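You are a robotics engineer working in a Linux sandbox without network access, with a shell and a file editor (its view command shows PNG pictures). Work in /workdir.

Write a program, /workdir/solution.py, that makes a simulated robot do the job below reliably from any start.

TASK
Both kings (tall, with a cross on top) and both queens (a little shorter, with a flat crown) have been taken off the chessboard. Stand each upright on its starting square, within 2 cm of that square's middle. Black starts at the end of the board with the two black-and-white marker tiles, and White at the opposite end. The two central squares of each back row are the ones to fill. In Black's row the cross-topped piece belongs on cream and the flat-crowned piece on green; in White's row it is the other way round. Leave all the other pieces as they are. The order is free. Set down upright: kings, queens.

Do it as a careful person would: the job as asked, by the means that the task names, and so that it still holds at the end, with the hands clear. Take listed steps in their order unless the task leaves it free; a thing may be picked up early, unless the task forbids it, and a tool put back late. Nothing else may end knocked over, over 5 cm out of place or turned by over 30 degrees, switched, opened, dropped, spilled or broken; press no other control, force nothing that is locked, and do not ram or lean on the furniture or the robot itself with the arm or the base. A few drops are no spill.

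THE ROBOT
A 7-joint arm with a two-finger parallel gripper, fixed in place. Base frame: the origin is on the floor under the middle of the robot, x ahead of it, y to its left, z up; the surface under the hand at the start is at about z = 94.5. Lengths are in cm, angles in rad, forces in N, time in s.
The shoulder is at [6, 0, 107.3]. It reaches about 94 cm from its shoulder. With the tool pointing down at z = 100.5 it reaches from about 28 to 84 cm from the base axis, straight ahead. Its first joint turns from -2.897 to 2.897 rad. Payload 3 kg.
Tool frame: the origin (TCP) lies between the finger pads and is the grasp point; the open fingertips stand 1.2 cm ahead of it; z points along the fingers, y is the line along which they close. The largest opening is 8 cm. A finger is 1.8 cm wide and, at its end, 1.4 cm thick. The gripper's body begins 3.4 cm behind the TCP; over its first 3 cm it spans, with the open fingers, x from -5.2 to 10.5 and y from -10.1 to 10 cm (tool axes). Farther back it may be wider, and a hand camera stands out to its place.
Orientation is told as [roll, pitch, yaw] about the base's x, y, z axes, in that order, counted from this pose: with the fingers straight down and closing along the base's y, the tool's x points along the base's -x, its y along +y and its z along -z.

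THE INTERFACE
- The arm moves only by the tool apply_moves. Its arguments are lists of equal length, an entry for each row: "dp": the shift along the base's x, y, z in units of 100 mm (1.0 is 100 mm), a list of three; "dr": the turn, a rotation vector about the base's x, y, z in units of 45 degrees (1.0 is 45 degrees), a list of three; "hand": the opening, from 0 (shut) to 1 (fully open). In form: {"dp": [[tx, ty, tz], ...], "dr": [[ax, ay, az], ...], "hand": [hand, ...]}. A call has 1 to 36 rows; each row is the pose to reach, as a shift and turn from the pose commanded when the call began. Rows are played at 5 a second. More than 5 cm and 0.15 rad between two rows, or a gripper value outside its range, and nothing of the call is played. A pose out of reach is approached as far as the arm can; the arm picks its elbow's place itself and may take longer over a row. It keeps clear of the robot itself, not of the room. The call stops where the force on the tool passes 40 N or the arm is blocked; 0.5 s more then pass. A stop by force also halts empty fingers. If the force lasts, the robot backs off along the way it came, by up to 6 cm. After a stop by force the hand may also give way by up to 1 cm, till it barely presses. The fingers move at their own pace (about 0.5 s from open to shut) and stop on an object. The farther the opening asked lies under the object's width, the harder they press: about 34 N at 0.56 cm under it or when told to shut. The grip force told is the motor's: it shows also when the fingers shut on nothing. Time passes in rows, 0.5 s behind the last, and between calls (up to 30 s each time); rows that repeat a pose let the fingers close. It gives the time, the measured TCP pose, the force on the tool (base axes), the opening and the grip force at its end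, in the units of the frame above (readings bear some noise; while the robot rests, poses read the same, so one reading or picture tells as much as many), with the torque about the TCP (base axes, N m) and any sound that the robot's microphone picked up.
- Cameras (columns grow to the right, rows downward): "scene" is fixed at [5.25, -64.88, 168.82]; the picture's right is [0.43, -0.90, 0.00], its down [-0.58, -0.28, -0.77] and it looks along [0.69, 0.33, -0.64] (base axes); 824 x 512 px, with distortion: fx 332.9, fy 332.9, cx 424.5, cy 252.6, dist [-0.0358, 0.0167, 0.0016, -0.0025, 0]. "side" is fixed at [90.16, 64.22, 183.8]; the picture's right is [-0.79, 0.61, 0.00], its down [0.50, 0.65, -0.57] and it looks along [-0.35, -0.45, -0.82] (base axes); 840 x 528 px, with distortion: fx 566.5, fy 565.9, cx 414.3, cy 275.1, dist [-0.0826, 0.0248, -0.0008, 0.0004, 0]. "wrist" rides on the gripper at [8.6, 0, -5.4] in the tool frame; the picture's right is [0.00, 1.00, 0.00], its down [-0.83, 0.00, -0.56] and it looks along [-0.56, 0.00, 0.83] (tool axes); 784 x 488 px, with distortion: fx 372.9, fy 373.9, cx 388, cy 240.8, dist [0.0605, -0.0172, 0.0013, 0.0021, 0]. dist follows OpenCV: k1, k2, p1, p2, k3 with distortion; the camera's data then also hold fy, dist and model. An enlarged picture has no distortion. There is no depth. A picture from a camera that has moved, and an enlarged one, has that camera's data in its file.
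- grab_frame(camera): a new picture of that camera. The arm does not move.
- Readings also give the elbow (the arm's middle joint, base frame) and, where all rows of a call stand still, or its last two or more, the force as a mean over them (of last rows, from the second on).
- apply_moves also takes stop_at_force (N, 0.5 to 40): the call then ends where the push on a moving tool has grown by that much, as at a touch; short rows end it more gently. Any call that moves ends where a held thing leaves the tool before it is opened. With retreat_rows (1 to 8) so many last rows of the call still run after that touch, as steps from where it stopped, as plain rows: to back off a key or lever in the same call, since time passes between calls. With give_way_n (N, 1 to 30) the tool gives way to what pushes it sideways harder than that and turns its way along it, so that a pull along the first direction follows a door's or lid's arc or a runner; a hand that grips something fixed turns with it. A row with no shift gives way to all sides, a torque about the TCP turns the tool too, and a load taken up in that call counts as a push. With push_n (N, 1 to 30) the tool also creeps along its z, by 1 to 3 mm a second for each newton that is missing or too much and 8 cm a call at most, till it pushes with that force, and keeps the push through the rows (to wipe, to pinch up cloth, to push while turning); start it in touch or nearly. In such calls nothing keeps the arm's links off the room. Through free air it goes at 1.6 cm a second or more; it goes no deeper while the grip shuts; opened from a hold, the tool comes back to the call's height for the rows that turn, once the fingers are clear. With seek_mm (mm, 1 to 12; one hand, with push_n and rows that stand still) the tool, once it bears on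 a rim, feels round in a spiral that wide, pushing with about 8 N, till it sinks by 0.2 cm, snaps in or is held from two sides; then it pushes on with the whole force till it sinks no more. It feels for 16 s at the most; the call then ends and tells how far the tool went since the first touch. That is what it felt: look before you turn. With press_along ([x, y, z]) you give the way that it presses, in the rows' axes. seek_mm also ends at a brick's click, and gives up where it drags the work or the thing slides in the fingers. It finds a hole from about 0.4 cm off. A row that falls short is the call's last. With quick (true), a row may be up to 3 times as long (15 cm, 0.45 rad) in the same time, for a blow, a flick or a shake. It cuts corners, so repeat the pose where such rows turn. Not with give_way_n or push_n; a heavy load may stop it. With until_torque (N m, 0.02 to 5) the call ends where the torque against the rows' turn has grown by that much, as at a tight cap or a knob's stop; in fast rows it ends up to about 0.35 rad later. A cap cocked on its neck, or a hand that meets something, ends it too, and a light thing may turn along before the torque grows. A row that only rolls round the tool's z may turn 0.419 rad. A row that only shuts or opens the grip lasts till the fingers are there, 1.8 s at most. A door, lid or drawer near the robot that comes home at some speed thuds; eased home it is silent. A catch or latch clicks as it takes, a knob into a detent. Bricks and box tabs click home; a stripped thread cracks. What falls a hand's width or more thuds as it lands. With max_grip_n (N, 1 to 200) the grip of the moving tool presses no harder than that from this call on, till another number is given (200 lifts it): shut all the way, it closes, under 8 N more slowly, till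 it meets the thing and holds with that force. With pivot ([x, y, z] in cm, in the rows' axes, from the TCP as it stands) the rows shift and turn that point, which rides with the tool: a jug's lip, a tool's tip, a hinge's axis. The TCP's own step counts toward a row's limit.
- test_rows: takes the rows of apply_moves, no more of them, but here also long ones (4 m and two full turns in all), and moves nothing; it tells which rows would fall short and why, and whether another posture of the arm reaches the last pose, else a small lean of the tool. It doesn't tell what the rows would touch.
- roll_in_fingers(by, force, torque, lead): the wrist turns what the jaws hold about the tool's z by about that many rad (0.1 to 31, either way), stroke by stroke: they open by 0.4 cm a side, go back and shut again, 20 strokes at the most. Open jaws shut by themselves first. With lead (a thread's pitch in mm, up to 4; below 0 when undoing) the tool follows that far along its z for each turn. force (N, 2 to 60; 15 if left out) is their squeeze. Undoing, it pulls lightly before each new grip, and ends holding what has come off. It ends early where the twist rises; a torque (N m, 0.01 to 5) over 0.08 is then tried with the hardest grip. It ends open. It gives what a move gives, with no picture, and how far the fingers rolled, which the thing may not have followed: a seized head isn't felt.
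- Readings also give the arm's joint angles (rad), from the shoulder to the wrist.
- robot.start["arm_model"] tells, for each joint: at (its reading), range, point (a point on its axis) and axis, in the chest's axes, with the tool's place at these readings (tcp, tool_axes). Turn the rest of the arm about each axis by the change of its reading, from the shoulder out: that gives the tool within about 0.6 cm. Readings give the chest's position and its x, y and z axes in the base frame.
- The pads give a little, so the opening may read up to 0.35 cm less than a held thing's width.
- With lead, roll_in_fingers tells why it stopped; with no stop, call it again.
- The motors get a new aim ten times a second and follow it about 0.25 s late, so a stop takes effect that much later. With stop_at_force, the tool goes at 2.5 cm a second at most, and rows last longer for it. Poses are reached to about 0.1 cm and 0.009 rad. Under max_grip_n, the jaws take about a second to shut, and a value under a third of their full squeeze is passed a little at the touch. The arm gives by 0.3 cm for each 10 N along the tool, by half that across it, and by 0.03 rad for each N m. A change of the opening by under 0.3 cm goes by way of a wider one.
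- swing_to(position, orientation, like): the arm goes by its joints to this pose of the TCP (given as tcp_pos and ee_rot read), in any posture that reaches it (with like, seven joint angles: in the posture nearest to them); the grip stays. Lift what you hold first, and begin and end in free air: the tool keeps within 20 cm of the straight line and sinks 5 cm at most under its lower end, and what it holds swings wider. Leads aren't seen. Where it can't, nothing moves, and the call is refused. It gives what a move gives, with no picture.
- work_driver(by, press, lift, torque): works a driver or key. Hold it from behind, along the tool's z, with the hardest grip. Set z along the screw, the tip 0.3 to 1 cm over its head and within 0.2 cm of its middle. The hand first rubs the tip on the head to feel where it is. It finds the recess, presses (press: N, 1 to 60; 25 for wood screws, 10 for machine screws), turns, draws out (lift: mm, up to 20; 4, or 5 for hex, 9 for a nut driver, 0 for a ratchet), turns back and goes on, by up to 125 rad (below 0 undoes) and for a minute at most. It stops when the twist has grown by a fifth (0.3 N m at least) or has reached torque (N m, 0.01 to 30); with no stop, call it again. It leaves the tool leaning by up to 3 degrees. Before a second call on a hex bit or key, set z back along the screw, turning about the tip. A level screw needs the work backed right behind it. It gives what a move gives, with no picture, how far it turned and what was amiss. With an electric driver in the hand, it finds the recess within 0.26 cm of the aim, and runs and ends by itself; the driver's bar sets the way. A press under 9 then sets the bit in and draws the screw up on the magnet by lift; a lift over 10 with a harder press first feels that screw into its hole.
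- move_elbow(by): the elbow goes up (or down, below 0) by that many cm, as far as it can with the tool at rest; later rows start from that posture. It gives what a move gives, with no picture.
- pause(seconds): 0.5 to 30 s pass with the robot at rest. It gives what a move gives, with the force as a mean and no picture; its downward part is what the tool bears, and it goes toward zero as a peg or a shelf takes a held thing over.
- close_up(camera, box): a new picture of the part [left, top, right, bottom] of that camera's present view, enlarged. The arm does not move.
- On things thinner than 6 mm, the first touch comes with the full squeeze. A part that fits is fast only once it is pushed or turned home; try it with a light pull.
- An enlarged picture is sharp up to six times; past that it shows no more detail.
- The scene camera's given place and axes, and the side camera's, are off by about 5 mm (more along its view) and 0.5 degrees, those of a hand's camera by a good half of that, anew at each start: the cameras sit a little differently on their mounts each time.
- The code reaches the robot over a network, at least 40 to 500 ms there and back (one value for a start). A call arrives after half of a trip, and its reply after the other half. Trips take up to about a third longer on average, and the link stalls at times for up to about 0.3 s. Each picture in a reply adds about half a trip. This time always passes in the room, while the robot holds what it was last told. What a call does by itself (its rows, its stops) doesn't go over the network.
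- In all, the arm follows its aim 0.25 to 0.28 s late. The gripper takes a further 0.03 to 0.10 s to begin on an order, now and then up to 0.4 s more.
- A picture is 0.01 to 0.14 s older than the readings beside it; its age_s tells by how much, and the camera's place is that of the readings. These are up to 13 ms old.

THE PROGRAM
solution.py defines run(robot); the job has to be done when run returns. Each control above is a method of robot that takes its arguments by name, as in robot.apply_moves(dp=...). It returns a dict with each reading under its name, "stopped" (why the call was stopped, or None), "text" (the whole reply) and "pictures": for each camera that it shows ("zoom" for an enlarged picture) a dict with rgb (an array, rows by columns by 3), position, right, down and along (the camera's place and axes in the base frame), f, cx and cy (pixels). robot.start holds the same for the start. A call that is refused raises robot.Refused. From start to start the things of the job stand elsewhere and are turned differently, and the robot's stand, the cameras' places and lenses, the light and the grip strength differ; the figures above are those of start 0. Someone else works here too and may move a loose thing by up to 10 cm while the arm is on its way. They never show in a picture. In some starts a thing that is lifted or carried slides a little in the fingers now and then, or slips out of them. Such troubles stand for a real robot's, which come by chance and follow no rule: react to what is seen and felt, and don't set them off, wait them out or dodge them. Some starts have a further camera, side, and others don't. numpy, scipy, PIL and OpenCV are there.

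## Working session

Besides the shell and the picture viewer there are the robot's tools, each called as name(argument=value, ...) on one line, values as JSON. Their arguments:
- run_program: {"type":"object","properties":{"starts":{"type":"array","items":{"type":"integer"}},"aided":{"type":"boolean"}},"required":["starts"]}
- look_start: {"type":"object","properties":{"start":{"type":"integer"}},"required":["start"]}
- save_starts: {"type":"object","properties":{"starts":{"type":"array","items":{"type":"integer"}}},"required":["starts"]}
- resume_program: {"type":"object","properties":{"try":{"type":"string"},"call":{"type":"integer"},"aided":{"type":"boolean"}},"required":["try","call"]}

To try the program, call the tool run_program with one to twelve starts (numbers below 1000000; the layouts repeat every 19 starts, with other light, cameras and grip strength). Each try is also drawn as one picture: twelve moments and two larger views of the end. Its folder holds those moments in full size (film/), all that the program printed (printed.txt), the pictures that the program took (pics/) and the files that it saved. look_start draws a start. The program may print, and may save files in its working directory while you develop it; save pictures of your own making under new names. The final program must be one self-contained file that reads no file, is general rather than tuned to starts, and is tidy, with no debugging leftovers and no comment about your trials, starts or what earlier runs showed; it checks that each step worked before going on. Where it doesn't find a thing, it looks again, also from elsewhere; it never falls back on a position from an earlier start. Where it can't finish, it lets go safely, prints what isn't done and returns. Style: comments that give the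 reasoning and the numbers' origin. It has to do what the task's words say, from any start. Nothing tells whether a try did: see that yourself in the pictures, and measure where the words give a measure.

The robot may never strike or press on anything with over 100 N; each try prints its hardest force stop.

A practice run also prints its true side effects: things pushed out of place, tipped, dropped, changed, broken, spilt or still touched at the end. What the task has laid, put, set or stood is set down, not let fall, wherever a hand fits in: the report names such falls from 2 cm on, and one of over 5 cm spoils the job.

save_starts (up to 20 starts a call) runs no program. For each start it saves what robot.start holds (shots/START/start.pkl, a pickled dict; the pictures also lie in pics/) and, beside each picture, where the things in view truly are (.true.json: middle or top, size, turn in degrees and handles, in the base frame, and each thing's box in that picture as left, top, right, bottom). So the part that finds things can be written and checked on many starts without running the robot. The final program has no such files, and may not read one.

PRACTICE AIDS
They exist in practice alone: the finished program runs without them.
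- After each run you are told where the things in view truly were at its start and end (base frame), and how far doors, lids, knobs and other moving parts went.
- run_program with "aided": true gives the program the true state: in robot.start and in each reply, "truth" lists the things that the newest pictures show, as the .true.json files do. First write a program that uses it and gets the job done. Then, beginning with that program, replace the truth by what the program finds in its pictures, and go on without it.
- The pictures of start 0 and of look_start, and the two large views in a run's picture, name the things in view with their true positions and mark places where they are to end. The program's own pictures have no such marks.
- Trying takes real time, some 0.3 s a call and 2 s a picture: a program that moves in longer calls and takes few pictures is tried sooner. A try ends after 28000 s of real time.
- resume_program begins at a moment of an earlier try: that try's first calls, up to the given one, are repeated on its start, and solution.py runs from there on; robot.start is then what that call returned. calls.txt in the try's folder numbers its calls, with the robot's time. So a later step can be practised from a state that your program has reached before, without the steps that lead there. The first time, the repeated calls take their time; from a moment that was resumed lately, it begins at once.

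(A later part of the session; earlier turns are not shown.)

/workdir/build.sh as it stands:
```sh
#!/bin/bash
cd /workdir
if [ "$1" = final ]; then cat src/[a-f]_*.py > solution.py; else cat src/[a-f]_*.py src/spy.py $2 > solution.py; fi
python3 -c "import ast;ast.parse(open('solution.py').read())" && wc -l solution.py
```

```bash
cd /workdir && cat src/f_job.py; cat src/spy.py; cat src/x_grip.py
```

```text
# ---------------------------------------------------------------------------------------------
# The job
# ---------------------------------------------------------------------------------------------
ROYALS = [f"{colour} {kind}" for colour in ("white", "black") for kind in PROFILE]
ROUNDS = 24             # a job without setbacks takes five to eight
NEAR_ENOUGH = 1.2       # from a square's middle: 2 are allowed, and pictures tell it to 0.5
# Rings of survey poses: reach, height, the camera's side (degrees from the outer side) and lean.
# The camera looks past the fingers, so two rings look outward and the last one inward.
SURVEY_RINGS = [(36, 134, 180, 0), (64, 130, 180, -5), (56, 130, 0, 0)]
# Each survey is turned by some degrees, so that it sees apart what the others had in a line.
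SURVEY_TURNS = (0, 18, -18, 9, -9, 27, -27)


class Job:
    def __init__(self, robot):
        self.robot, self.arm = robot, Arm(robot)
        self.mount = np.zeros(6)    # the hand camera's error on its mount
        self.board, self.board_sure = None, False
        self.surveys, self.survey_views = 0, []
        self.pieces = {}            # by name: the pieces, as they were last seen
        self.lost = {}              # by name: those that were no longer there
        self.stands = []            # where pieces were found standing on the table
        self.targets = {}           # by name: the ways to the pieces' squares
        self.failed = []            # ways that ended in a setback
        self.way = None             # the way that the hand has gone down, if any
        self.held = None            # the held piece, in the tool's axes
        self.origin = None          # where its foot was, and the way there

    def missing(self):
        return [name for name in ROYALS if name not in self.pieces]

    def at_home(self, piece):
        return piece.standing and np.linalg.norm(piece.foot - self.board.home(piece)) < NEAR_ENOUGH

    def note(self, piece):
        self.pieces[piece.name] = piece
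        self.lost.pop(piece.name, None)

    # ----- Looking ---------------------------------------------------------------------------
    def picture(self):
        view = View(self.robot.grab_frame(camera="wrist")["pictures"]["wrist"], self.arm)
        view.remount(self.mount)
        return view

    def look(self, *wish):
        """A list with the view that comes nearest to the wish; empty if there is no such pose."""
        pose = choose_look(*wish)
        if pose is None:
            return []
        self.arm.travel(*pose)
        return [self.picture()]

    def look_at(self, piece, earlier):
        """A further view.  A standing piece shows its outline from the side, a lying one from
        above."""
        others = [p for p in self.pieces.values() if not piece.overlaps(p)]
        balls = np.vstack([self.board.balls()] + [p.balls() for p in others])
        targets = piece.point(np.array([[1.0], [3.5], [6.0], [8.0]]))
        return self.look(targets, 70 * len(earlier), 48 if piece.standing else 70, 31, balls, earlier)

    def survey(self):
        """Views of all the table within reach, from high above."""
        arm, views = self.arm, []
        turned = SURVEY_TURNS[self.surveys % len(SURVEY_TURNS)]
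        angles = np.radians(np.array([-54, -18, 18, 54]) + turned)
        self.surveys += 1
        for radius, height, side, lean in SURVEY_RINGS:
            for angle in angles if bearing(arm.position) < 0 else angles[::-1]:
                position = np.r_[(SHOULDER + radius * heading(angle))[:2], height]
                arm.travel(position, tool_axes(angle + np.radians(side), np.radians(lean)))
                views.append(self.picture())
        self.survey_views = views
        return list(views)

    def find_board(self):
        """Measures the board and returns the views taken for that."""
        views = self.survey()
        board = locate_board(views)
        if board is None:
            raise Setback("the board isn't in sight")
        # Three close views from different sides, so that each bare square shows in one of them.
        for side, rise, distance in ((0, 62, 36), (-90, 75, 34), (180, 95, 34)):
            views += self.look([board.middle], side, rise, distance)
        fitted = measure_board(views, board)
        board = fitted and read_board(views, fitted[0])
        if board is None:
            raise Setback("the board's squares or marker tiles couldn't be made out")
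        for piece in list(self.pieces.values()):
            if self.at_home(piece):     # if the board has been moved, what stood on it went along
                self.note(replace(piece, foot=board.home(piece)))
        self.board, self.board_sure, self.mount, self.targets = board, True, fitted[1], {}
        return views

    def examine(self, guess):
        """Looks at a guess from two sides and notes the piece, if it is one.  Real pieces score
        0.57 or more; seams and grooves stay under 0.45 upright and under 0.58 lying."""
        views = self.look_at(guess, [])
        if not views or (piece := identify(guess, views)).score < 0.35:
            return
        views += self.look_at(piece, views)
        piece = identify(piece, views)
        twin = replace(piece, kind="king" if piece.kind == "queen" else "queen")
        if not piece.standing and twin.name in self.lost and piece.name not in self.lost:
            piece = fit_resting(twin, views)    # lying, the two kinds look much alike
        rival = self.pieces.get(piece.name)
        if piece.score > max(0.5 if piece.standing else 0.58, rival.score if rival else 0):
            self.note(piece)
            if piece.standing:
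                self.stands.append(piece.foot)

    def search(self, views):
        """Examines what the views suggest while pieces are missing, standing ones first."""
        for scan in (scan_standing, scan_lying):
            if not views or not self.missing():
                return
            for guess in scan(views, self.board):
                if self.missing() and not any(guess.overlaps(p) for p in self.pieces.values()):
                    self.examine(guess)

    def find_pieces(self, views):
        """A lost piece is sought round its last place first, then all over the table."""
        for piece, side in itertools.product(list(self.lost.values()), (0, 120, 240)):
            views += self.look([piece.foot], side, 62, 40)
        self.search(views)
        for _ in range(2):
            if self.missing() and self.surveys < len(SURVEY_TURNS):
                self.search(self.survey())

    def confirm(self, piece):
        """Checks that the piece is where it is thought to be, and notes where exactly.  A bare
        square among other pieces may score 0.47 in one view, but not 0.42 in several."""
        views = []
        for needed in (0.52, 0.42, 0.42):
            views += self.look_at(piece, views)
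            if views and (seen := fit_resting(piece, views)).score > needed:
                self.note(seen)
                return True
        self.pieces.pop(piece.name)
        self.lost[piece.name] = piece
        return False

    # ----- Handling --------------------------------------------------------------------------
    def take(self, piece, way):
        """Takes the piece and lifts it to carrying height."""
        arm = self.arm
        arm.travel(way.path[0], way.axes)
        self.way, arm.opening = way, way.opening
        arm.must_move(way.path[1:2], way.axes)
        # Someone may have moved it meanwhile.  From here it scores 0.56 or more, its empty place
        # 0.32 at the most, and it is located to 0.3 cm.
        seen = fit_resting(piece, [self.picture()])
        shift = (seen.point(way.grip[0]) - piece.point(way.grip[0])) * [1, 1, 0]
        if seen.score < 0.42 or np.linalg.norm(shift) > 1.0:
            raise Setback(f"the {piece.name} isn't where it was seen")
        self.way = way = replace(way, path=way.path + shift)
        touched = arm.move(way.path[1:], step=1.0, stop_at_force=4)
        if np.linalg.norm(arm.position - way.path[3]) > 0.7:
            raise Setback(f"the hand didn't get to the {piece.name} ({touched})")
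        arm.settle(arm.position + 0.2 * UP if touched else way.path[3])
        arm.set_fingers(0)
        if not arm.holding:
            raise Setback(f"the fingers missed the {piece.name}")
        # The fingers bring the piece to the middle between them.
        self.held = replace(seen, foot=(seen.foot - arm.position) @ arm.axes * [1, 0, 1],
                            axis=unit(seen.axis @ arm.axes * [1, 0, 1]))
        self.origin = seen.foot, way
        self.rise()
        if not arm.holding:
            raise Setback(f"the {piece.name} slipped out")

    def put(self, target, way):
        """Sets the held piece down with its foot at the target, and leaves it."""
        arm = self.arm
        arm.travel(way.path[0], way.axes)
        if not arm.holding:
            raise Setback(f"the {self.held.name} slipped out")
        view = self.picture()
        if self.board_sure and self.board.distance(target) < 0 and not board_in_place(view, self.board):
            self.board_sure = False
            raise Setback("the board isn't where it was seen")
        held = replace(self.held, foot=arm.position + arm.axes @ self.held.foot,
                       axis=arm.axes @ self.held.axis)
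        seen = fit_held(held, view, arm)
        end = target - way.axes @ self.held.foot
        # If the piece hangs askew, its foot and the fingers share the error, since both have to
        # pass between the neighbours.  How far it has slid down is left to the touch.
        if seen.score > 0.45:
            end -= (seen.foot - held.foot) * [0.5, 0.5, 0]
        self.way = way = replace(way, path=way.path + end - way.path[3])
        arm.settle(way.path[0])
        # A piece can slide by 2.8 at the most and still be held.  From that height on the hand
        # goes at 1 cm/s, so that it presses with under 10 N when the stop comes 0.25 s late.
        arm.must_move([way.path[1], end + 2.8 * UP], way.axes, step=1.5, stop_at_force=4)
        touched = arm.move([way.path[2], end - 1.2 * UP], step=0.2, stop_at_force=3)
        if not arm.holding or not touched:
            raise Setback(f"the {held.name} didn't come to stand")
        self.release()

    def release(self):
        self.arm.set_fingers(self.way.opening)
        self.held = None
        self.rise()

    def rise(self):
        """Leaves by the way that the hand came, up to carrying height."""
        path = self.way.path[::-1]
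        above = path[path[:, 2] > self.arm.position[2] + 0.5]
        if len(above):
            self.arm.must_move(above, step=1.5)
        self.way = None

    def recover(self):
        """After a setback: puts back what is held and brings the hand up into free air."""
        if self.held and self.arm.holding:
            if self.way:
                self.rise()
            self.put(*self.origin)
        elif self.way:
            self.release()
        self.held = None

    def let_go(self):
        """The last resort: lowers what is held where it is till it touches, and leaves it."""
        arm, top = self.arm, self.arm.position
        arm.move([np.r_[top[:2], TABLE_Z]], step=0.3, stop_at_force=3)
        arm.set_fingers(OPENING)
        arm.move([top + 6 * UP])

    # ----- The whole -------------------------------------------------------------------------
    def plan(self):
        """The next piece, where it goes, and the ways to take it and to put it there; or None."""
        board = self.board
        # A lost piece may still be there unseen, so its place is kept clear of too.
        pieces = [*self.pieces.values(), *self.lost.values()]
        sources = {p: Ways(p, board) for p in self.pieces.values() if not self.at_home(p)}
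        for piece in sources:
            if piece.name not in self.targets:
                self.targets[piece.name] = Ways(replace(piece, foot=board.home(piece), axis=UP), board)
        targets = {p: self.targets[p.name] for p in sources}
        for piece in choose_order(sources, targets, pieces, board):
            others = [p for p in pieces if p is not piece]
            takes, puts = (ways[piece].best(others, self.failed) for ways in (sources, targets))
            spots = free_spots(piece, others, board, self.stands, self.survey_views)
            plan = choose_transfer(piece, takes, puts, others, board, spots)
            if plan:
                return piece, *plan
        return None

    def step(self):
        """Looks, and moves one piece.  Returns whether another round is called for."""
        views = [] if self.board_sure else self.find_board()
        for piece in list(self.pieces.values()):
            if not self.at_home(piece):
                self.confirm(piece)
        self.find_pieces(views)
        plan = self.plan()
        if plan is None:
            # The last look: a piece may have been disturbed after it was set down.
            placed = [p for p in self.pieces.values() if self.at_home(p)]
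            return not all([self.confirm(p) and self.at_home(self.pieces[p.name]) for p in placed])
        piece, target, take, put = plan
        way = take
        try:
            self.take(piece, way)
            way = put
            self.put(target, way)
        except Setback:
            self.failed.append(way)
            raise
        self.note(piece := replace(piece, foot=target, axis=UP))
        if self.at_home(piece):
            self.confirm(piece)
        return True

    def work(self):
        arm = self.arm
        # 130 is well above all things; the first swing begins from there.
        arm.move([np.r_[arm.position[:2], max(arm.position[2], 130)]], step=4)
        for round_ in range(ROUNDS + 1):
            try:
                self.recover()
                if round_ == ROUNDS or not self.step():
                    break
            except Setback as setback:
                print(f"Setback: {setback}.")
        if arm.holding:
            self.let_go()
        for name in ROYALS:
            if name not in self.pieces:
                print(f"Not done: the {name} wasn't found.")
            elif not self.at_home(self.pieces[name]):
                print(f"Not done: the {name} isn't on its square.")


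def run(robot):
    Job(robot).work()


# ======== development harness (not part of the final program) ========
import pickle, time, builtins
_log=open('log.txt','w')
def log(*a): _log.write(' '.join(map(str,a))+'\n'); _log.flush()
def print(*a): log('PRINT',*a); builtins.print(*a)
def r1(x): return np.round(np.asarray(x,float),1).tolist()
KEYS=('time','tcp_pos','ee_rot','wrist_force','torque','gripper_width','finger_force','joint angles','elbow','chest position','chest axes','mean force',"joints allow a turn about the tool's z of")
class Spy:
    def __init__(s,robot): s.r=robot; s.start=robot.start; s.Refused=robot.Refused; s.truth=robot.start.get('truth',[]); s.last=robot.start; s.n=0; s.prev=None; s.pic=None
    def royals(s): return [t for t in s.truth if t['name'] in('chess king','chess queen')]
    def __getattr__(s,name):
        def call(**kw):
            r=getattr(s.r,name)(**kw); s.n+=1
            if 'truth' in r: s.truth=r['truth']
            if name=='grab_frame': s.pic=r['pictures']['wrist']
            if 'tcp_pos' in r:
                s.last=r
                extra=[l for l in r['text'].split('\n') if l.split(':')[0] not in KEYS]
                if extra: log('     !',s.n,name,r['time'],r['tcp_pos'],'w',r['gripper_width'],extra)
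            R=s.royals()
            if len(R)==4:
                if s.prev:
                    for a,b in zip(s.prev,R):
                        d=np.subtract(b['centre'],a['centre'])
                        near=min(np.linalg.norm(np.subtract(b['centre'],s.last['tcp_pos'])),np.linalg.norm(np.subtract(a['centre'],s.tcp)))
                        if np.linalg.norm(d)>0.5 and (near>6 or b['tilt']>20): log('   MOVED',s.n,name,s.last['time'],b['name'],a['centre'],'->',b['centre'],'tilt',b['tilt'],'tcp',s.tcp,s.last['tcp_pos'])
                s.prev=R; s.tcp=s.last['tcp_pos']
            return r
        return call
class DevJob(Job):
    shots=0; tag='x'
    def true(s,point):
        R=s.robot.royals()
        if not R: return ''
        t=min(R,key=lambda t:np.linalg.norm(np.array(t['centre'])-point))
        return f"[true {t['name'][6:]} d={r1(np.array(t['centre'])-point)} tilt {t['tilt']}]"
    def desc(s,p): return f"{p.name} {r1(p.foot)} {'' if p.standing else 'lying '+str(r1(p.axis))} s={p.score:.2f} "+s.true(p.point(4.85 if p.kind=='king' else 4.3))
    def at(s): return f"#{s.robot.n} t={s.robot.last['time']}"
    def picture(s):
        v=super().picture(); p=dict(s.robot.pic); p['rgb']=cv2.imencode('.jpg',p['rgb'],[cv2.IMWRITE_JPEG_QUALITY,97])[1]; a=s.arm
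        pickle.dump(dict(pic=p,truth=s.robot.truth,position=a.position,axes=a.axes,width=a.width,joints=a.joints,mount=s.mount,board=s.board and vars(s.board)),open(f's{s.shots:03d}_{s.tag}.pkl','wb')); s.shots+=1
        return v
    def survey(s): s.tag='survey'; log('survey',s.at()); r=super().survey(); s.tag='board'; return r
    def find_board(s):
        r=super().find_board(); log('board',r1(s.board.middle),r1(np.degrees(s.board.yaw)),len(s.board.empty),s.at()); return r
    def find_pieces(s,v): s.tag='local'; return super().find_pieces(v)
    def examine(s,g):
        s.tag='examine'; old=dict(s.pieces); n=s.shots; super().examine(g)
        log(f'  examine s{n}',r1(g.foot),'' if g.standing else 'lying',f'{g.score:.2f} ->',*[s.desc(p) for k,p in s.pieces.items() if old.get(k) is not p])
    def confirm(s,p):
        s.tag='confirm'; n=s.shots; ok=super().confirm(p)
        log(f'  confirm s{n} x{s.shots-n}',s.desc(s.pieces[p.name]) if ok else 'LOST '+s.desc(p)); return ok
    def plan(s):
        t=time.process_time(); r=super().plan()
        if r: log('PLAN',r[0].name,r1(reach(r[0].foot)),'->',r1(r[1]),r1(reach(r[1])),r1(r[2].grip),r1([r[2].worth,r[3].worth]),f'{time.process_time()-t:.1f}s',s.at())
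        else: log('PLAN none',s.at())
        return r
    def take(s,p,w):
        s.tag='near'; super().take(p,w); log('  taken w',s.arm.width,s.true(s.arm.position+s.arm.axes@(s.held.point(4.85 if p.kind=='king' else 4.3))),s.at())
    def put(s,t,w): s.tag='hover'; super().put(t,w); log('  put',s.true(t+4.5*UP),s.at())
    def release(s):
        log('  release at',r1(s.arm.position-s.way.path[3]),'w',s.arm.width,'F',s.robot.last['wrist_force'],s.true(s.arm.position-2.5*UP)); super().release()
def run(robot):
    job=DevJob(Spy(robot)); job.work(); log('END',job.at(),job.shots)
GRIP=None
def run(real):
    robot=Spy(real); arm=Arm(robot)
    def king(): return min(robot.royals(),key=lambda t:np.linalg.norm(np.array(t['centre'])-arm.position))
    def show(tag):
        t=king()
        log(tag,robot.last['time'],r1(arm.position),'w',arm.width,'ff',robot.last['finger_force'],'rel',r1((t['centre']-arm.position)@arm.axes),'yaw',t['yaw'],'tilt',t['tilt'])
    def wait(n,tag):
        for i in range(n):
            arm._read(robot.pause(seconds=1.0)); show(tag)
    home=arm.position.copy(); back=-0.33*heading(bearing(home))
    for rep in range(4):
        show('start'); arm.opening=0
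        arm._play(np.tile(arm.aim[0],(5,1)),np.tile(arm.aim[1],(5,1,1)),**({'max_grip_n':GRIP} if GRIP else {})); show('shut')
        wait(2,'table')
        for k in (1,3,6,9,12,15):
            arm.move([home+k*(UP+back)],step=1.5); show('up')
            if not arm.holding: return
        wait(4,'high')
        arm.move([home+2*UP]); show('down'); arm.move([home-UP],step=0.2,stop_at_force=3); show('touch')
        if not arm.holding: return
        arm.set_fingers(4); arm.move([home]); arm.settle(home)
```

```bash
cd /workdir && ./build.sh final && ls runs | tail -5
```

```text
1279 solution.py
013_start28
013_start29
013_start34
014_start20
015_start20
```

run_program(starts=[38,41,43], aided=false)

```text
start 38: the program ran to its end; ended at 275 s after 130 calls; force stops 0; side effects: none; picture: runs/016_start38/film.png
truly, at the start (base frame, cm): chess king middle [65.0, 1.5, 99.3], turned 122.0 degrees; square e8 top [63.9, 52.1, 98.1], turned 1.0 degrees; chess queen middle [85.9, -6.6, 98.8], turned -3.0 degrees; square d8 top [60.0, 52.0, 98.1], turned 1.0 degrees; chess king middle [43.5, 1.6, 99.3], turned 5.0 degrees; square e1 top [64.4, 24.6, 98.1], turned 1.0 degrees; chess queen middle [53.9, -0.5, 98.8], turned 154.0 degrees; square d1 top [60.5, 24.5, 98.1], turned 1.0 degrees; chess rook middle [48.7, 24.3, 101.7], turned -118.0 degrees; chess pawn middle [48.6, 28.4, 101.1], turned -74.0 degrees; chess knight middle [52.4, 24.5, 101.9], turned 150.0 degrees; chess pawn middle [52.7, 28.3, 101.1], turned -176.0 degrees; chess pawn middle [48.3, 47.8, 101.1], turned -16.0 degrees; chess rook middle [48.1, 51.8, 101.7], turned 90.0 degrees; chess pawn middle [56.5, 28.4, 101.1], turned -2.0 degrees; chess bishop middle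 [56.7, 24.5, 102.0], turned -179.0 degrees
truly, at the end (base frame, cm): chess king middle [63.9, 51.9, 102.9], turned 118.0 degrees; square e8 top [63.9, 52.1, 98.1], turned 1.0 degrees; chess queen middle [60.1, 51.8, 102.4], turned 37.0 degrees; square d8 top [60.0, 52.0, 98.1], turned 1.0 degrees; chess king middle [64.5, 24.6, 102.9], turned -34.0 degrees; square e1 top [64.4, 24.6, 98.1], turned 1.0 degrees; chess queen middle [60.4, 24.5, 102.4], turned 121.0 degrees; square d1 top [60.5, 24.5, 98.1], turned 1.0 degrees; chess knight middle [52.4, 24.5, 101.9], turned 150.0 degrees; chess bishop middle [56.7, 24.5, 102.0], turned -179.0 degrees; chess rook middle [48.7, 24.3, 101.7], turned -118.0 degrees; chess pawn middle [56.5, 28.4, 101.1], turned -2.0 degrees; chess pawn middle [52.7, 28.3, 101.1], turned -176.0 degrees; chess pawn middle [48.6, 28.4, 101.1], turned -74.0 degrees; chess bishop middle [68.3, 24.7, 102.0], turned 81.0 degrees; chess pawn middle [68.4, 28.6, 101.1], turned -169.0 degrees
truly, parts that move: clock start key slides from 0 (shut) to 2 (open) mm: -0 at the start, -0 to -0 on the way, -0 at the end; clock reset key slides from 0 (shut) to 2 (open) mm: -0 at the start, -0 to -0 on the way, -0 at the end; top drawer slides from 0 (shut) to 300 (open) mm: 0 at the start, 0 to 0 on the way, 0 at the end; clock lever turns from -4 (shut) to 4 (open) degrees: -3.5 at the start, -3.5 to -3.5 on the way, -3.5 at the end

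start 41: the program ran to its end; ended at 251 s after 134 calls; force stops 0; side effects: none; picture: runs/016_start41/film.png
truly, at the start (base frame, cm): chess king middle [75.5, -7.0, 99.3], turned 91.0 degrees; square e8 top [50.1, 47.8, 98.1], turned 1.0 degrees; chess queen middle [67.8, -17.1, 98.8], turned 123.0 degrees; square d8 top [46.2, 47.7, 98.1], turned 1.0 degrees; chess king middle [65.8, 4.2, 99.3], turned -89.0 degrees; square e1 top [50.6, 20.3, 98.1], turned 1.0 degrees; chess queen middle [35.3, -14.7, 98.8], turned -142.0 degrees; square d1 top [46.7, 20.2, 98.1], turned 1.0 degrees; chess bishop middle [42.9, 20.2, 102.0], turned -179.0 degrees; chess bishop middle [54.5, 20.4, 102.0], turned 81.0 degrees; chess knight middle [38.6, 20.2, 101.9], turned 150.0 degrees; chess rook middle [34.9, 20.0, 101.7], turned -118.0 degrees; chess rook middle [62.2, 20.5, 101.7], turned -70.0 degrees; chess pawn middle [42.7, 24.1, 101.1], turned -2.0 degrees; chess pawn middle [54.6, 24.3, 101.1], turned -169.0 degrees; chess pawn middle [38.9, 24.0, 101.1], turned -176.0 degrees
truly, at the end (base frame, cm): chess king middle [50.2, 47.8, 102.9], turned -141.0 degrees; square e8 top [50.1, 47.8, 98.1], turned 1.0 degrees; chess queen middle [46.4, 47.7, 102.4], turned -96.0 degrees; square d8 top [46.2, 47.7, 98.1], turned 1.0 degrees; chess king middle [50.5, 20.2, 102.9], turned -128.0 degrees; square e1 top [50.6, 20.3, 98.1], turned 1.0 degrees; chess queen middle [46.7, 20.2, 102.4], turned -163.0 degrees; square d1 top [46.7, 20.2, 98.1], turned 1.0 degrees; chess knight middle [38.6, 20.2, 101.9], turned 150.0 degrees; chess rook middle [34.9, 20.0, 101.7], turned -118.0 degrees; chess bishop middle [42.9, 20.2, 102.0], turned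 -179.0 degrees; chess pawn middle [38.9, 24.0, 101.1], turned -176.0 degrees; chess pawn middle [34.8, 24.1, 101.1], turned -74.0 degrees; chess pawn middle [42.7, 24.1, 101.1], turned -2.0 degrees; chess bishop middle [54.5, 20.4, 102.0], turned 81.0 degrees; chess pawn middle [54.6, 24.3, 101.1], turned -169.0 degrees
truly, parts that move: top drawer slides from 0 (shut) to 300 (open) mm: 0 at the start, 0 to 0 on the way, 0 at the end; clock start key slides from 0 (shut) to 2 (open) mm: -0 at the start, -0 to -0 on the way, -0 at the end; clock lever turns from -4 (shut) to 4 (open) degrees: -3.5 at the start, -3.5 to -3.5 on the way, -3.5 at the end; clock reset key slides from 0 (shut) to 2 (open) mm: -0 at the start, -0 to -0 on the way, -0 at the end

start 43: the program ran to its end; ended at 265 s after 137 calls; force stops 0; side effects: none; picture: runs/016_start43/film.png
truly, at the start (base frame, cm): chess king middle [57.2, -63.8, 99.3], turned 147.0 degrees; square e8 top [81.5, -13.9, 98.1], turned -44.0 degrees; chess queen middle [68.8, -54.3, 98.8], turned 59.0 degrees; square d8 top [78.7, -11.2, 98.1], turned -44.0 degrees; chess king middle [24.2, -36.9, 99.3], turned -65.0 degrees; square e1 top [62.5, -33.7, 98.1], turned -44.0 degrees; chess queen middle [29.8, -28.9, 98.8], turned -137.0 degrees; square d1 top [59.6, -31.0, 98.1], turned -44.0 degrees
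truly, at the end (base frame, cm): chess king middle [81.5, -14.0, 102.9], turned -132.0 degrees; square e8 top [81.5, -13.9, 98.1], turned -44.0 degrees; chess queen middle [78.5, -11.2, 102.4], turned 74.0 degrees; square d8 top [78.7, -11.2, 98.1], turned -44.0 degrees; chess king middle [62.5, -33.8, 102.9], turned -92.0 degrees; square e1 top [62.5, -33.7, 98.1], turned -44.0 degrees; chess queen middle [59.6, -31.0, 102.4], turned 168.0 degrees; square d1 top [59.6, -31.0, 98.1], turned -44.0 degrees; chess knight middle [53.9, -25.3, 101.9], turned 105.0 degrees; chess bishop middle [56.9, -28.3, 102.0], turned 136.0 degrees; chess rook middle [51.2, -22.8, 101.7], turned -163.0 degrees; chess pawn middle [56.8, -22.8, 101.1], turned 139.0 degrees; chess pawn middle [59.6, -25.4, 101.1], turned -47.0 degrees; chess pawn middle [53.9, -19.9, 101.1], turned -119.0 degrees; chess bishop middle [65.3, -36.4, 102.0], turned 36.0 degrees; chess pawn middle [68.2, -33.7, 101.1], turned 146.0 degrees
truly, parts that move: top drawer slides from 0 (shut) to 300 (open) mm: 0 at the start, 0 to 0 on the way, 0 at the end; clock lever turns from -4 (shut) to 4 (open) degrees: -3.5 at the start, -3.5 to -3.5 on the way, -3.5 at the end
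```

```bash
cd /workdir && grep -v "force on the tool changed" runs/013_start20/log.txt | cut -c1-260 | head -120; cat runs/015_start20/log.txt | cut -c1-200 | tail -30
```

```text
survey #1 t=1.2
board [53.8, 39.0, 98.1] 1.0 35 #32 t=49.7
  examine s15 [79.0, -1.2, 94.5]  0.77 -> black queen [79.3, -0.8, 94.5]  s=0.85 [true queen d=[0.0, 0.0, 0.0] tilt 0]
  examine s17 [32.8, -6.3, 94.5]  0.74 -> white queen [32.9, -6.3, 94.5]  s=0.83 [true queen d=[0.0, 0.1, 0.0] tilt 0]
  examine s19 [68.2, 1.5, 94.5]  0.65 -> white king [68.4, 1.8, 94.5]  s=0.78 [true king d=[0.0, -0.0, -0.0] tilt 0]
  examine s21 [95.8, -7.2, 94.5]  0.63 -> black king [96.1, -7.1, 94.5]  s=0.82 [true king d=[0.1, 0.0, -0.0] tilt 0]
PLAN white queen 27.6 -> [52.1, 25.2, 98.1] 52.6 [7.2, 10.0] [1.5, 1.4] 3.5s #50 t=99.9
  taken w 1.66 [true queen d=[-0.1, 0.0, 0.0] tilt 0] #58 t=118.1
  release at [0.0, -0.1, -0.1] w 1.59 F [-0.7, 0.8, -0.3] [true queen d=[-0.0, 0.1, -0.4] tilt 1]
  put [true queen d=[-0.0, 0.2, -0.2] tilt 0] #64 t=133.1
  confirm s25 x1 white queen [52.2, 25.4, 98.1]  s=0.70 [true queen d=[-0.1, -0.0, 0.0] tilt 0]
  confirm s26 x1 black queen [79.3, -0.8, 94.5]  s=0.79 [true queen d=[0.0, 0.0, 0.0] tilt 0]
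  confirm s27 x1 white king [68.4, 1.8, 94.5]  s=0.88 [true king d=[-0.0, 0.0, -0.0] tilt 0]
  confirm s28 x1 black king [96.0, -7.1, 94.5]  s=0.78 [true king d=[0.2, 0.0, -0.0] tilt 0]
PLAN white king 62.5 -> [56.1, 25.3, 98.1] 56.1 [6.7, 0.0] [1.6, 1.5] 1.5s #73 t=142.8
  taken w 1.6 [true king d=[-0.0, -0.0, -0.0] tilt 1] #80 t=156.8
  release at [0.0, -0.0, 0.1] w 1.6 F [0.1, 0.6, -0.4] [true king d=[-0.0, 0.1, 0.6] tilt 4]
  put [true king d=[0.0, 0.4, 0.3] tilt 0] #86 t=171.3
  confirm s31 x1 white king [56.1, 25.7, 98.1]  s=0.53 [true king d=[-0.0, -0.0, -0.0] tilt 0]
  confirm s32 x1 black queen [79.2, -0.8, 94.5]  s=0.76 [true queen d=[0.1, -0.0, 0.0] tilt 0]
  confirm s33 x1 black king [96.0, -7.1, 94.5]  s=0.78 [true king d=[0.2, -0.0, -0.0] tilt 0]
PLAN black king 90.3 -> [69.8, -5.0, 94.5] 64.0 [6.7, 40.0] [1.1, 1.2] 1.4s #93 t=179.8
     ! 99 apply_moves 196.6 [91.85, -7.42, 114.66] w 0.0 ['stopped in row 13: the held thing left the tool; the commanded pose is now the measured one']
   MOVED 99 apply_moves 196.6 chess king [96.2, -7.2, 99.4] -> [81.8, -10.9, 95.7] tilt 95 tcp [96.26, -7.23, 101.16] [91.85, -7.42, 114.66]
PRINT Setback: a move ended early (stopped in row 13: the held thing left the tool; the commanded pose is now the measured one).
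  release at [-4.4, -0.2, 13.5] w 0.0 F [0.7, -1.0, 0.8] [true queen d=[-12.5, 6.6, -13.4] tilt 0]
  confirm s35 x1 black queen [79.3, -0.8, 94.5]  s=0.78 [true queen d=[0.0, -0.0, 0.0] tilt 0]
  confirm s36 x3 LOST black king [96.0, -7.1, 94.5]  s=0.78 [true king d=[-14.2, -3.8, -3.6] tilt 95]
  examine s42 [86.5, -9.9, 96.1] lying 0.65 -> black king [86.4, -9.9, 96.1] lying [-1.0, -0.2, -0.1] s=0.87 [true king d=[0.1, 0.1, 0.0] tilt 95]
PLAN black queen 73.3 -> [51.6, 52.7, 98.1] 69.7 [7.2, 0.0] [1.6, 1.5] 0.4s #122 t=237.0
  taken w 1.35 [true queen d=[0.0, -0.1, 0.7] tilt 0] #128 t=249.2
  release at [0.1, -0.1, -0.6] w 1.35 F [-0.1, 0.2, -0.1] [true queen d=[-0.0, 0.0, 0.3] tilt 0]
  put [true queen d=[0.1, -0.1, -0.2] tilt 0] #134 t=265.1
  confirm s46 x1 black queen [51.7, 52.6, 98.1]  s=0.87 [true queen d=[0.0, -0.0, 0.0] tilt 0]
  confirm s47 x1 black king [86.4, -9.9, 96.1] lying [-1.0, -0.2, -0.1] s=0.84 [true king d=[0.1, 0.1, 0.0] tilt 95]
PLAN black king 81.0 -> [69.9, -4.0, 94.5] 64.0 [5.2, 75.0] [1.1, 0.3] 0.7s #139 t=273.7
     ! 145 apply_moves 286.8 [79.38, -11.46, 109.3] w 0.0 ['stopped in row 12: the held thing left the tool; the commanded pose is now the measured one']
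PRINT Setback: a move ended early (stopped in row 12: the held thing left the tool; the commanded pose is now the measured one).
  release at [-1.9, -0.5, 13.1] w 0.0 F [-0.9, 0.3, 1.1] [true king d=[0.6, 0.7, -7.4] tilt 0]
  confirm s49 x3 LOST black king [86.4, -9.9, 96.1] lying [-1.0, -0.2, -0.1] s=0.84 [true king d=[-1.7, 0.2, 3.6] tilt 0]
  examine s55 [79.6, -11.1, 94.5]  0.74 -> black king [79.9, -10.8, 94.5]  s=0.86 [true king d=[0.1, 0.0, -0.0] tilt 0]
PLAN black king 74.7 -> [55.6, 52.7, 98.1] 72.4 [6.7, -10.0] [1.5, 0.4] 0.5s #163 t=314.4
  taken w 1.54 [true king d=[0.1, 0.1, 0.0] tilt 0] #170 t=326.9
     ! 171 swing_to 328.5 [75.1, 23.83, 116.75] w 0.0 ['heard: thud']
   MOVED 171 swing_to 328.5 chess king [78.9, -11.4, 114.7] -> [66.3, 12.9, 96.6] tilt 84 tcp [78.78, -11.52, 116.54] [75.1, 23.83, 116.75]
     ! 172 swing_to 329.2 [75.16, 23.83, 116.66] w 0.0 ['stopped: the held thing left the tool; the commanded pose is now the measured one']
   MOVED 172 swing_to 329.2 chess king [66.3, 12.9, 96.6] -> [65.3, 14.0, 95.7] tilt 95 tcp [75.1, 23.83, 116.75] [75.16, 23.83, 116.66]
PRINT Setback: a swing ended early (the held thing left the tool; the commanded pose is now the measured one).
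  confirm s58 x3 LOST black king [79.9, -10.8, 94.5]  s=0.86 [true king d=[-14.6, 24.8, -3.6] tilt 95]
  examine s64 [68.2, 19.3, 96.1] lying 0.64 -> black king [68.2, 17.9, 96.1] lying [-0.6, -0.8, -0.1] s=0.69 [true king d=[0.0, -0.0, 0.0] tilt 95]
PLAN black king 64.7 -> [73.1, 10.8, 94.5] 68.0 [5.2, 75.0] [1.1, 0.2] 0.7s #188 t=362.9
   MOVED 194 apply_moves 376.2 chess king [65.3, 14.0, 95.7] -> [63.7, 11.8, 114.7] tilt 95 tcp [64.95, 13.62, 96.19] [63.4, 11.43, 115.23]
  taken w 1.05 [true king d=[0.1, 0.1, -0.0] tilt 95] #194 t=376.2
   MOVED 195 swing_to 377.9 chess king [63.7, 11.8, 114.7] -> [63.6, 10.9, 119.0] tilt 93 tcp [63.4, 11.43, 115.23] [63.12, 10.61, 119.45]
   MOVED 196 swing_to 379.7 chess king [63.6, 10.9, 119.0] -> [65.5, 9.1, 119.3] tilt 55 tcp [63.12, 10.61, 119.45] [65.07, 8.77, 119.77]
     ! 197 swing_to 381.5 [68.97, 4.34, 115.27] w 0.01 ['heard: thud']
   MOVED 197 swing_to 381.5 chess king [65.5, 9.1, 119.3] -> [77.7, 14.0, 99.3] tilt 158 tcp [65.07, 8.77, 119.77] [68.97, 4.34, 115.27]
PRINT Setback: the black king slipped out.
     ! 198 swing_to 382.4 [68.94, 4.43, 115.34] w 0.01 ['stopped: the held thing left the tool; the commanded pose is now the measured one']
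   MOVED 198 swing_to 382.4 chess king [77.7, 14.0, 99.3] -> [75.5, 13.9, 95.7] tilt 95 tcp [68.97, 4.34, 115.27] [68.94, 4.43, 115.34]
PRINT Setback: a swing ended early (the held thing left the tool; the commanded pose is now the measured one).
  confirm s67 x3 LOST black king [68.2, 17.9, 96.1] lying [-0.6, -0.8, -0.1] s=0.69 [true king d=[10.2, -0.1, 0.0] tilt 95]
  examine s73 [61.0, 58.5, 94.5]  0.37 ->
  examine s74 [20.5, 13.2, 94.5]  0.35 ->
  examine s75 [65.5, 58.5, 94.5]  0.33 ->
  examine s76 [101.8, 28.5, 94.5]  0.32 ->
  examine s77 [70.8, 12.2, 96.1] lying 0.66 -> black king [70.9, 12.2, 96.1] lying [0.9, 0.3, -0.1] s=0.76 [true king d=[0.1, 0.0, 0.0] tilt 95]
PLAN none #224 t=439.5
  confirm s79 x1 black queen [51.7, 52.6, 98.1]  s=0.86 [true queen d=[0.0, 0.0, 0.0] tilt 0]
  confirm s80 x1 white queen [52.1, 25.4, 98.1]  s=0.70 [true queen d=[-0.0, 0.0, 0.0] tilt 0]
  confirm s81 x1 white king [56.1, 25.7, 98.1]  s=0.65 [true king d=[0.0, 0.0, -0.0] tilt 0]
PRINT Not done: the black king isn't on its square.
END #231 t=447.2 82
start 190.0 [96.2, -7.2, 101.1] w 3.99 ff 0.0 rel [-1.2, -0.1, 1.4] yaw 94.0 tilt 0
shut 191.8 [96.2, -7.2, 101.1] w 1.62 ff 38.0 rel [-1.1, -0.1, 1.3] yaw 94.0 tilt 1
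table 193.4 [96.2, -7.2, 101.1] w 1.62 ff 38.2 rel [-1.1, -0.1, 1.3] yaw 94.0 tilt 1
table 194.9 [96.2, -7.2, 101.1] w 1.62 ff 38.5 rel [-1.1, -0.1, 1.3] yaw 94.0 tilt 1
up 195.8 [95.9, -7.0, 102.1] w 1.62 ff 38.1 rel [-1.2, 0.0, 1.4] yaw 94.0 tilt 1
up 196.8 [95.3, -7.1, 104.2] w 1.62 ff 37.7 rel [-1.2, 0.0, 1.3] yaw 94.0 tilt 1
up 198.0 [94.3, -7.0, 107.2] w 1.62 ff 38.2 rel [-1.1, -0.0, 1.4] yaw 94.0 tilt 1
up 199.2 [93.2, -7.0, 110.2] w 1.62 ff 37.6 rel [-1.1, -0.1, 1.3] yaw 94.0 tilt 1
up 200.4 [92.2, -6.8, 113.1] w 1.62 ff 37.8 rel [-1.1, -0.1, 1.3] yaw 94.0 tilt 1
up 201.6 [91.2, -6.8, 116.1] w 1.62 ff 37.7 rel [-1.1, -0.0, 1.3] yaw 94.0 tilt 1
high 203.1 [91.2, -6.8, 116.1] w 1.62 ff 38.4 rel [-1.1, -0.0, 1.3] yaw 94.0 tilt 1
high 204.7 [91.2, -6.8, 116.1] w 1.62 ff 37.8 rel [-1.1, -0.0, 1.3] yaw 94.0 tilt 1
high 206.3 [91.2, -6.8, 116.1] w 1.62 ff 37.8 rel [-1.1, -0.0, 1.3] yaw 94.0 tilt 1
high 207.9 [91.2, -6.8, 116.1] w 1.62 ff 37.7 rel [-1.1, -0.0, 1.3] yaw 94.0 tilt 1
     ! 14 apply_moves 209.8 [95.0, -7.09, 106.33] w 0.0 ['heard: thud', 'stopped in row 7: the held thing left the tool; the commanded pose is now the measured one']
   MOVED 14 apply_moves 209.8 chess king [91.2, -6.8, 114.4] -> [74.4, -17.1, 95.7] tilt 95 tcp [91.21, -6.8, 116.14] [95.0, -7.09, 106.33]
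down 209.8 [95.0, -7.1, 106.3] w 0.0 ff 29.5 rel [-16.6, -7.2, -4.1] yaw 68.0 tilt 0
     ! 15 apply_moves 216.8 [96.25, -7.13, 100.33] w 0.0 ['heard: thud']
   MOVED 15 apply_moves 216.8 chess king [74.4, -17.1, 95.7] -> [80.7, -62.8, 1.2] tilt 95 tcp [95.0, -7.09, 106.33] [96.25, -7.13, 100.33]
touch 216.8 [96.2, -7.1, 100.3] w 0.0 ff 29.9 rel [-13.6, -7.4, -9.5] yaw 68.0 tilt 0
```

```bash
cd /workdir && cat slides.py | head -30; grep -l "left the tool" runs/*/log.txt runs/*/printed.txt runs/*/calls.txt 2>/dev/null; ls runs; cat runs/016_start38/calls.txt | head -20 | cut -c1-220
```

```text
import sys,re,glob
for f in sorted(glob.glob(sys.argv[1]+'/log.txt')):
    g=None;out=[]
    for l in open(f):
        m=re.match(r'\s+(grip|held|high|hover|low|touch) \d+ ([\d.]+) .* w ([\d.]+) (\w+) .*tilt (\d+) rel \[(.*)\]',l)
        if not m: continue
        rel=[float(x) for x in m[6].split()]
        if m[1]=='grip': g=rel; tl=int(m[5]); continue
        if max(abs(a-b) for a,b in zip(rel,g))>0.35 or abs(int(m[5])-tl)>2: out.append((m[1],m[2],m[4],'w',m[3],[round(a-b,1) for a,b in zip(rel,g)],'tilt',m[5])); g=rel; tl=int(m[5])
    print(f[5:-8],out)
runs/009_start10/log.txt
runs/009_start9/log.txt
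runs/013_start20/log.txt
runs/015_start20/log.txt
runs/008_start7/printed.txt
runs/013_start20/printed.txt
002_start0
003_start0
004_start0
005_start0
007_start0
008_start13
008_start2
008_start7
009_start1
009_start10
009_start11
009_start12
009_start13
009_start15
009_start3
009_start4
009_start5
009_start6
009_start8
009_start9
010_start5
011_start10
011_start4
011_start7
011_start9
012_start13
012_start7
013_start20
013_start21
013_start23
013_start28
013_start29
013_start34
014_start20
015_start20
016_start38
016_start41
016_start43
1 1.1 s apply_moves
2 3.3 s swing_to
3 3.5 s grab_frame
4 5.7 s swing_to
5 6.0 s grab_frame
6 8.2 s swing_to
7 8.5 s grab_frame
8 10.7 s swing_to
9 10.9 s grab_frame
10 13.4 s swing_to
11 13.7 s grab_frame
12 16.6 s swing_to
13 16.9 s grab_frame
14 19.1 s swing_to
15 19.4 s grab_frame
16 22.3 s swing_to
17 22.5 s grab_frame
18 27.9 s swing_to
19 28.2 s grab_frame
20 31.1 s swing_to
```

```bash
cd /workdir && python3 slides.py 'runs/009_*'; python3 slides.py 'runs/011_*'; grep -B6 -A3 "left the tool" runs/009_start10/log.txt runs/009_start9/log.txt | cut -c1-250 | head -50; grep -B4 -A2 "left the tool" runs/008_start7/printed.txt | cut -c1-250 | head -20
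```

```text
009_start1 []
009_start10 [('high', '192.1', 'queen', 'w', '0.0', [-3.9, -6.0, 17.4], 'tilt', '94')]
009_start11 []
009_start12 []
009_start13 []
009_start15 []
009_start3 []
009_start4 [('high', '93.2', 'king', 'w', '1.65', [-0.7, 0.2, 1.7], 'tilt', '2')]
009_start5 []
009_start6 []
009_start8 []
009_start9 [('held', '47.7', 'queen', 'w', '2.03', [0.1, -0.1, 1.0], 'tilt', '2'), ('hover', '52.4', 'queen', 'w', '2.06', [-0.1, -0.3, -0.1], 'tilt', '6'), ('high', '105.0', 'queen', 'w', '0.0', [-10.3, 8.9, 11.5], 'tilt', '4')]
011_start10 []
011_start4 []
011_start7 []
011_start9 []
runs/009_start10/log.txt-   touch 75 146.0 [ 53.64  42.82 105.3 ] err [0. 0. 0.] q3 0.056 w 1.69 king [53.6, 42.8, 103.0] tilt 0 rel [-0.   0.   2.3]
runs/009_start10/log.txt-   left 78 150.4 [ 53.56  42.79 116.23] err [-0.05  0.   -0.07] q3 0.073 w 3.98 king [53.6, 42.8, 102.9] tilt 0 rel [ 0.   0.  13.3]
runs/009_start10/log.txt-   MOVED black king [75.  -7.1 94.5] {'name': 'chess king', 'centre': [53.6, 42.8, 102.9], 'size': [3.2, 3.2, 9.7], 'yaw': -171.0, 'tilt': 0, 'foot_top_z': [98.1, 107.8]}
runs/009_start10/log.txt-black queen [79.  -0.3 94.5] -> [49.7 42.7 98.1] h 7.95 lean 0 room 6.7 1.6 plan s 6.2
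runs/009_start10/log.txt-   near 84 162.3 [ 79.07  -0.38 107.87] err [ 0.07 -0.08 -0.08] q3 0.028 w 3.98 queen [79.0, -0.3, 98.8] tilt 0 rel [-0.   0.1  9.1]
runs/009_start10/log.txt-   grip 86 166.9 [ 79.04  -0.37 102.38] err [ 0.04 -0.07 -0.07] q3 0.03 w 2.12 queen [79.0, -0.3, 98.8] tilt 1 rel [-0.   0.1  3.6]
runs/009_start10/log.txt:     ! 87 apply_moves 169.2 [78.99, -0.3, 108.07] w 0.01 ['stopped in row 5: the held thing left the tool; the commanded pose is now the measured one']
runs/009_start10/log.txt:SETBACK a move ended early (stopped in row 5: the held thing left the tool; the commanded pose is now the measured one)
runs/009_start10/log.txt-   setback 88 169.2 [ 78.99  -0.3  108.07] err [0. 0. 0.] q3 0.031 w 0.01 queen [79.1, -0.4, 98.8] tilt 0 rel [-0.  -0.1  9.3]
runs/009_start10/log.txt-black queen [79.1 -0.4 94.5] -> [49.7 42.7 98.1] h 7.95 lean 0 room 6.8 1.6 plan s 4.5
runs/009_start10/log.txt-   near 97 183.2 [ 79.13  -0.47 107.94] err [ 0.03 -0.07 -0.01] q3 0.054 w 3.99 queen [79.1, -0.4, 98.8] tilt 0 rel [-0.   0.1  9.1]
runs/009_start10/log.txt-   grip 99 187.8 [ 79.08  -0.41 102.46] err [-0.02 -0.01  0.01] q3 0.005 w 2.08 queen [79.1, -0.4, 98.8] tilt 0 rel [-0.  -0.   3.7]
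runs/009_start10/log.txt-   held 101 189.8 [ 79.1   -0.33 107.95] err [0.   0.07 0.  ] q3 0.007 w 2.08 queen [79.1, -0.3, 104.3] tilt 0 rel [-0.   0.   3.7]
runs/009_start10/log.txt-   high 102 192.1 [ 79.13  -0.4  117.02] err [ 0.03  0.   -0.03] q3 0.009 w 0.0 queen [86.2, -1.9, 95.9] tilt 94 rel [-3.9 -6.  21.1]
runs/009_start10/log.txt:     ! 103 swing_to 193.2 [79.11, -0.4, 116.99] w 0.0 ['stopped: the held thing left the tool; the commanded pose is now the measured one']
runs/009_start10/log.txt:SETBACK a swing ended early (the held thing left the tool; the commanded pose is now the measured one)
runs/009_start10/log.txt-   setback 104 193.2 [ 79.11  -0.4  116.99] err [0. 0. 0.] q3 0.009 w 0.0 queen [86.2, -1.9, 95.9] tilt 94 rel [-3.9 -6.1 21.1]
runs/009_start10/log.txt-   MOVED black queen [79.1 -0.4 94.5] {'name': 'chess queen', 'centre': [86.2, -1.9, 95.9], 'size': [3.2, 3.2, 8.6], 'yaw': 76.0, 'tilt': 94, 'foot_top_z': [93.6, 98.1]}
runs/009_start10/log.txt-[('black king', np.float64(0.02)), ('black queen', np.float64(57.83)), ('white king', np.float64(0.08)), ('white queen', np.float64(0.12))]
--
runs/009_start9/log.txt-   MOVED black queen [52.4 -6.7 94.5] {'name': 'chess queen', 'centre': [48.8, 42.7, 102.4], 'size': [3.2, 3.2, 8.6], 'yaw': -59.0, 'tilt': 0, 'foot_top_z': [98.1, 106.7]}
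runs/009_start9/log.txt-white king [55.7  2.8 94.5] -> [53.3 15.3 98.1] h 7.2 lean 0 room 6.0 1.5 plan s 6.5
runs/009_start9/log.txt-   near 64 98.5 [ 55.75   2.76 107.36] err [ 0.05 -0.04  0.16] q3 -0.03 w 4.01 king [55.7, 2.8, 99.3] tilt 0 rel [-0.   0.1  8.1]
runs/009_start9/log.txt-   grip 66 101.9 [ 55.65   2.79 101.73] err [-0.05 -0.01  0.03] q3 -0.031 w 1.72 king [55.7, 2.8, 99.4] tilt 0 rel [-0.  -0.   2.3]
runs/009_start9/log.txt-   held 68 103.5 [ 55.63   2.87 107.27] err [-0.07  0.07  0.07] q3 -0.03 w 1.72 king [55.7, 2.9, 104.9] tilt 0 rel [-0.  -0.1  2.4]
runs/009_start9/log.txt-   high 69 105.0 [ 55.76   2.74 116.31] err [ 0.06 -0.06  0.01] q3 -0.03 w 0.0 queen [49.2, 14.6, 102.5] tilt 4 rel [-10.3   8.9  13.8]
runs/009_start9/log.txt:     ! 70 swing_to 105.9 [55.73, 2.92, 116.26] w 0.0 ['stopped: the held thing left the tool; the commanded pose is now the measured one']
runs/009_start9/log.txt:SETBACK a swing ended early (the held thing left the tool; the commanded pose is now the measured one)
runs/009_start9/log.txt-   setback 71 105.9 [ 55.73   2.92 116.26] err [0. 0. 0.] q3 -0.028 w 0.0 queen [49.2, 14.6, 102.5] tilt 4 rel [-10.    8.9  13.7]
runs/009_start9/log.txt-   MOVED white king [55.7  2.8 94.5] {'name': 'chess king', 'centre': [52.1, -2.0, 95.7], 'size': [3.2, 3.2, 9.7], 'yaw': 149.0, 'tilt': 95, 'foot_top_z': [93.0, 98.4]}
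runs/009_start9/log.txt-black king [91.1 -9.4 94.5] -> [71.6 -7.2 94.5] h 7.2 lean 25 room 5.7 5.7 plan s 5.7
   near 59 87.6 [ 41.36   1.82 107.29] err [-0.04  0.02  0.09] q3 -0.016 w 3.93 king [41.4, 1.8, 99.3] tilt 0 rel [ 0.  -0.1  8. ]
   grip 62 91.8 [ 41.38   1.84 101.68] err [-0.02  0.04 -0.02] q3 -0.019 w 1.67 king [41.4, 1.8, 99.4] tilt 0 rel [ 0.  -0.   2.3]
   held 64 93.4 [ 41.14   1.72 107.21] err [-0.26 -0.08  0.01] q3 -0.021 w 1.67 king [41.1, 1.7, 104.9] tilt 0 rel [0.1 0.  2.3]
   high 65 94.8 [ 41.33   1.61 116.2 ] err [-0.07 -0.19 -0.1 ] q3 -0.023 w 0.01 king [40.5, 2.1, 99.7] tilt 13 rel [ 0.3  0.9 16.5]
     ! 66 apply_moves 95.9 [41.48, 1.88, 116.2] w 0.01 ['stopped in row 3: the held thing left the tool; the commanded pose is now the measured one']
SETBACK carrying ended early (stopped in row 3: the held thing left the tool; the commanded pose is now the measured one)
   setback 66 95.9 [ 41.48   1.88 116.2 ] err [0. 0. 0.] q3 -0.016 w 0.01 king [35.9, 5.7, 95.7] tilt 95 rel [ 1.1  6.6 20.5]
   MOVED white king [41.4  1.8 94.5] {'name': 'chess king', 'centre': [35.9, 5.7, 95.7], 'size': [3.2, 3.2, 9.7], 'yaw': -130.0, 'tilt': 95, 'foot_top_z': [93.2, 98.2]}
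```

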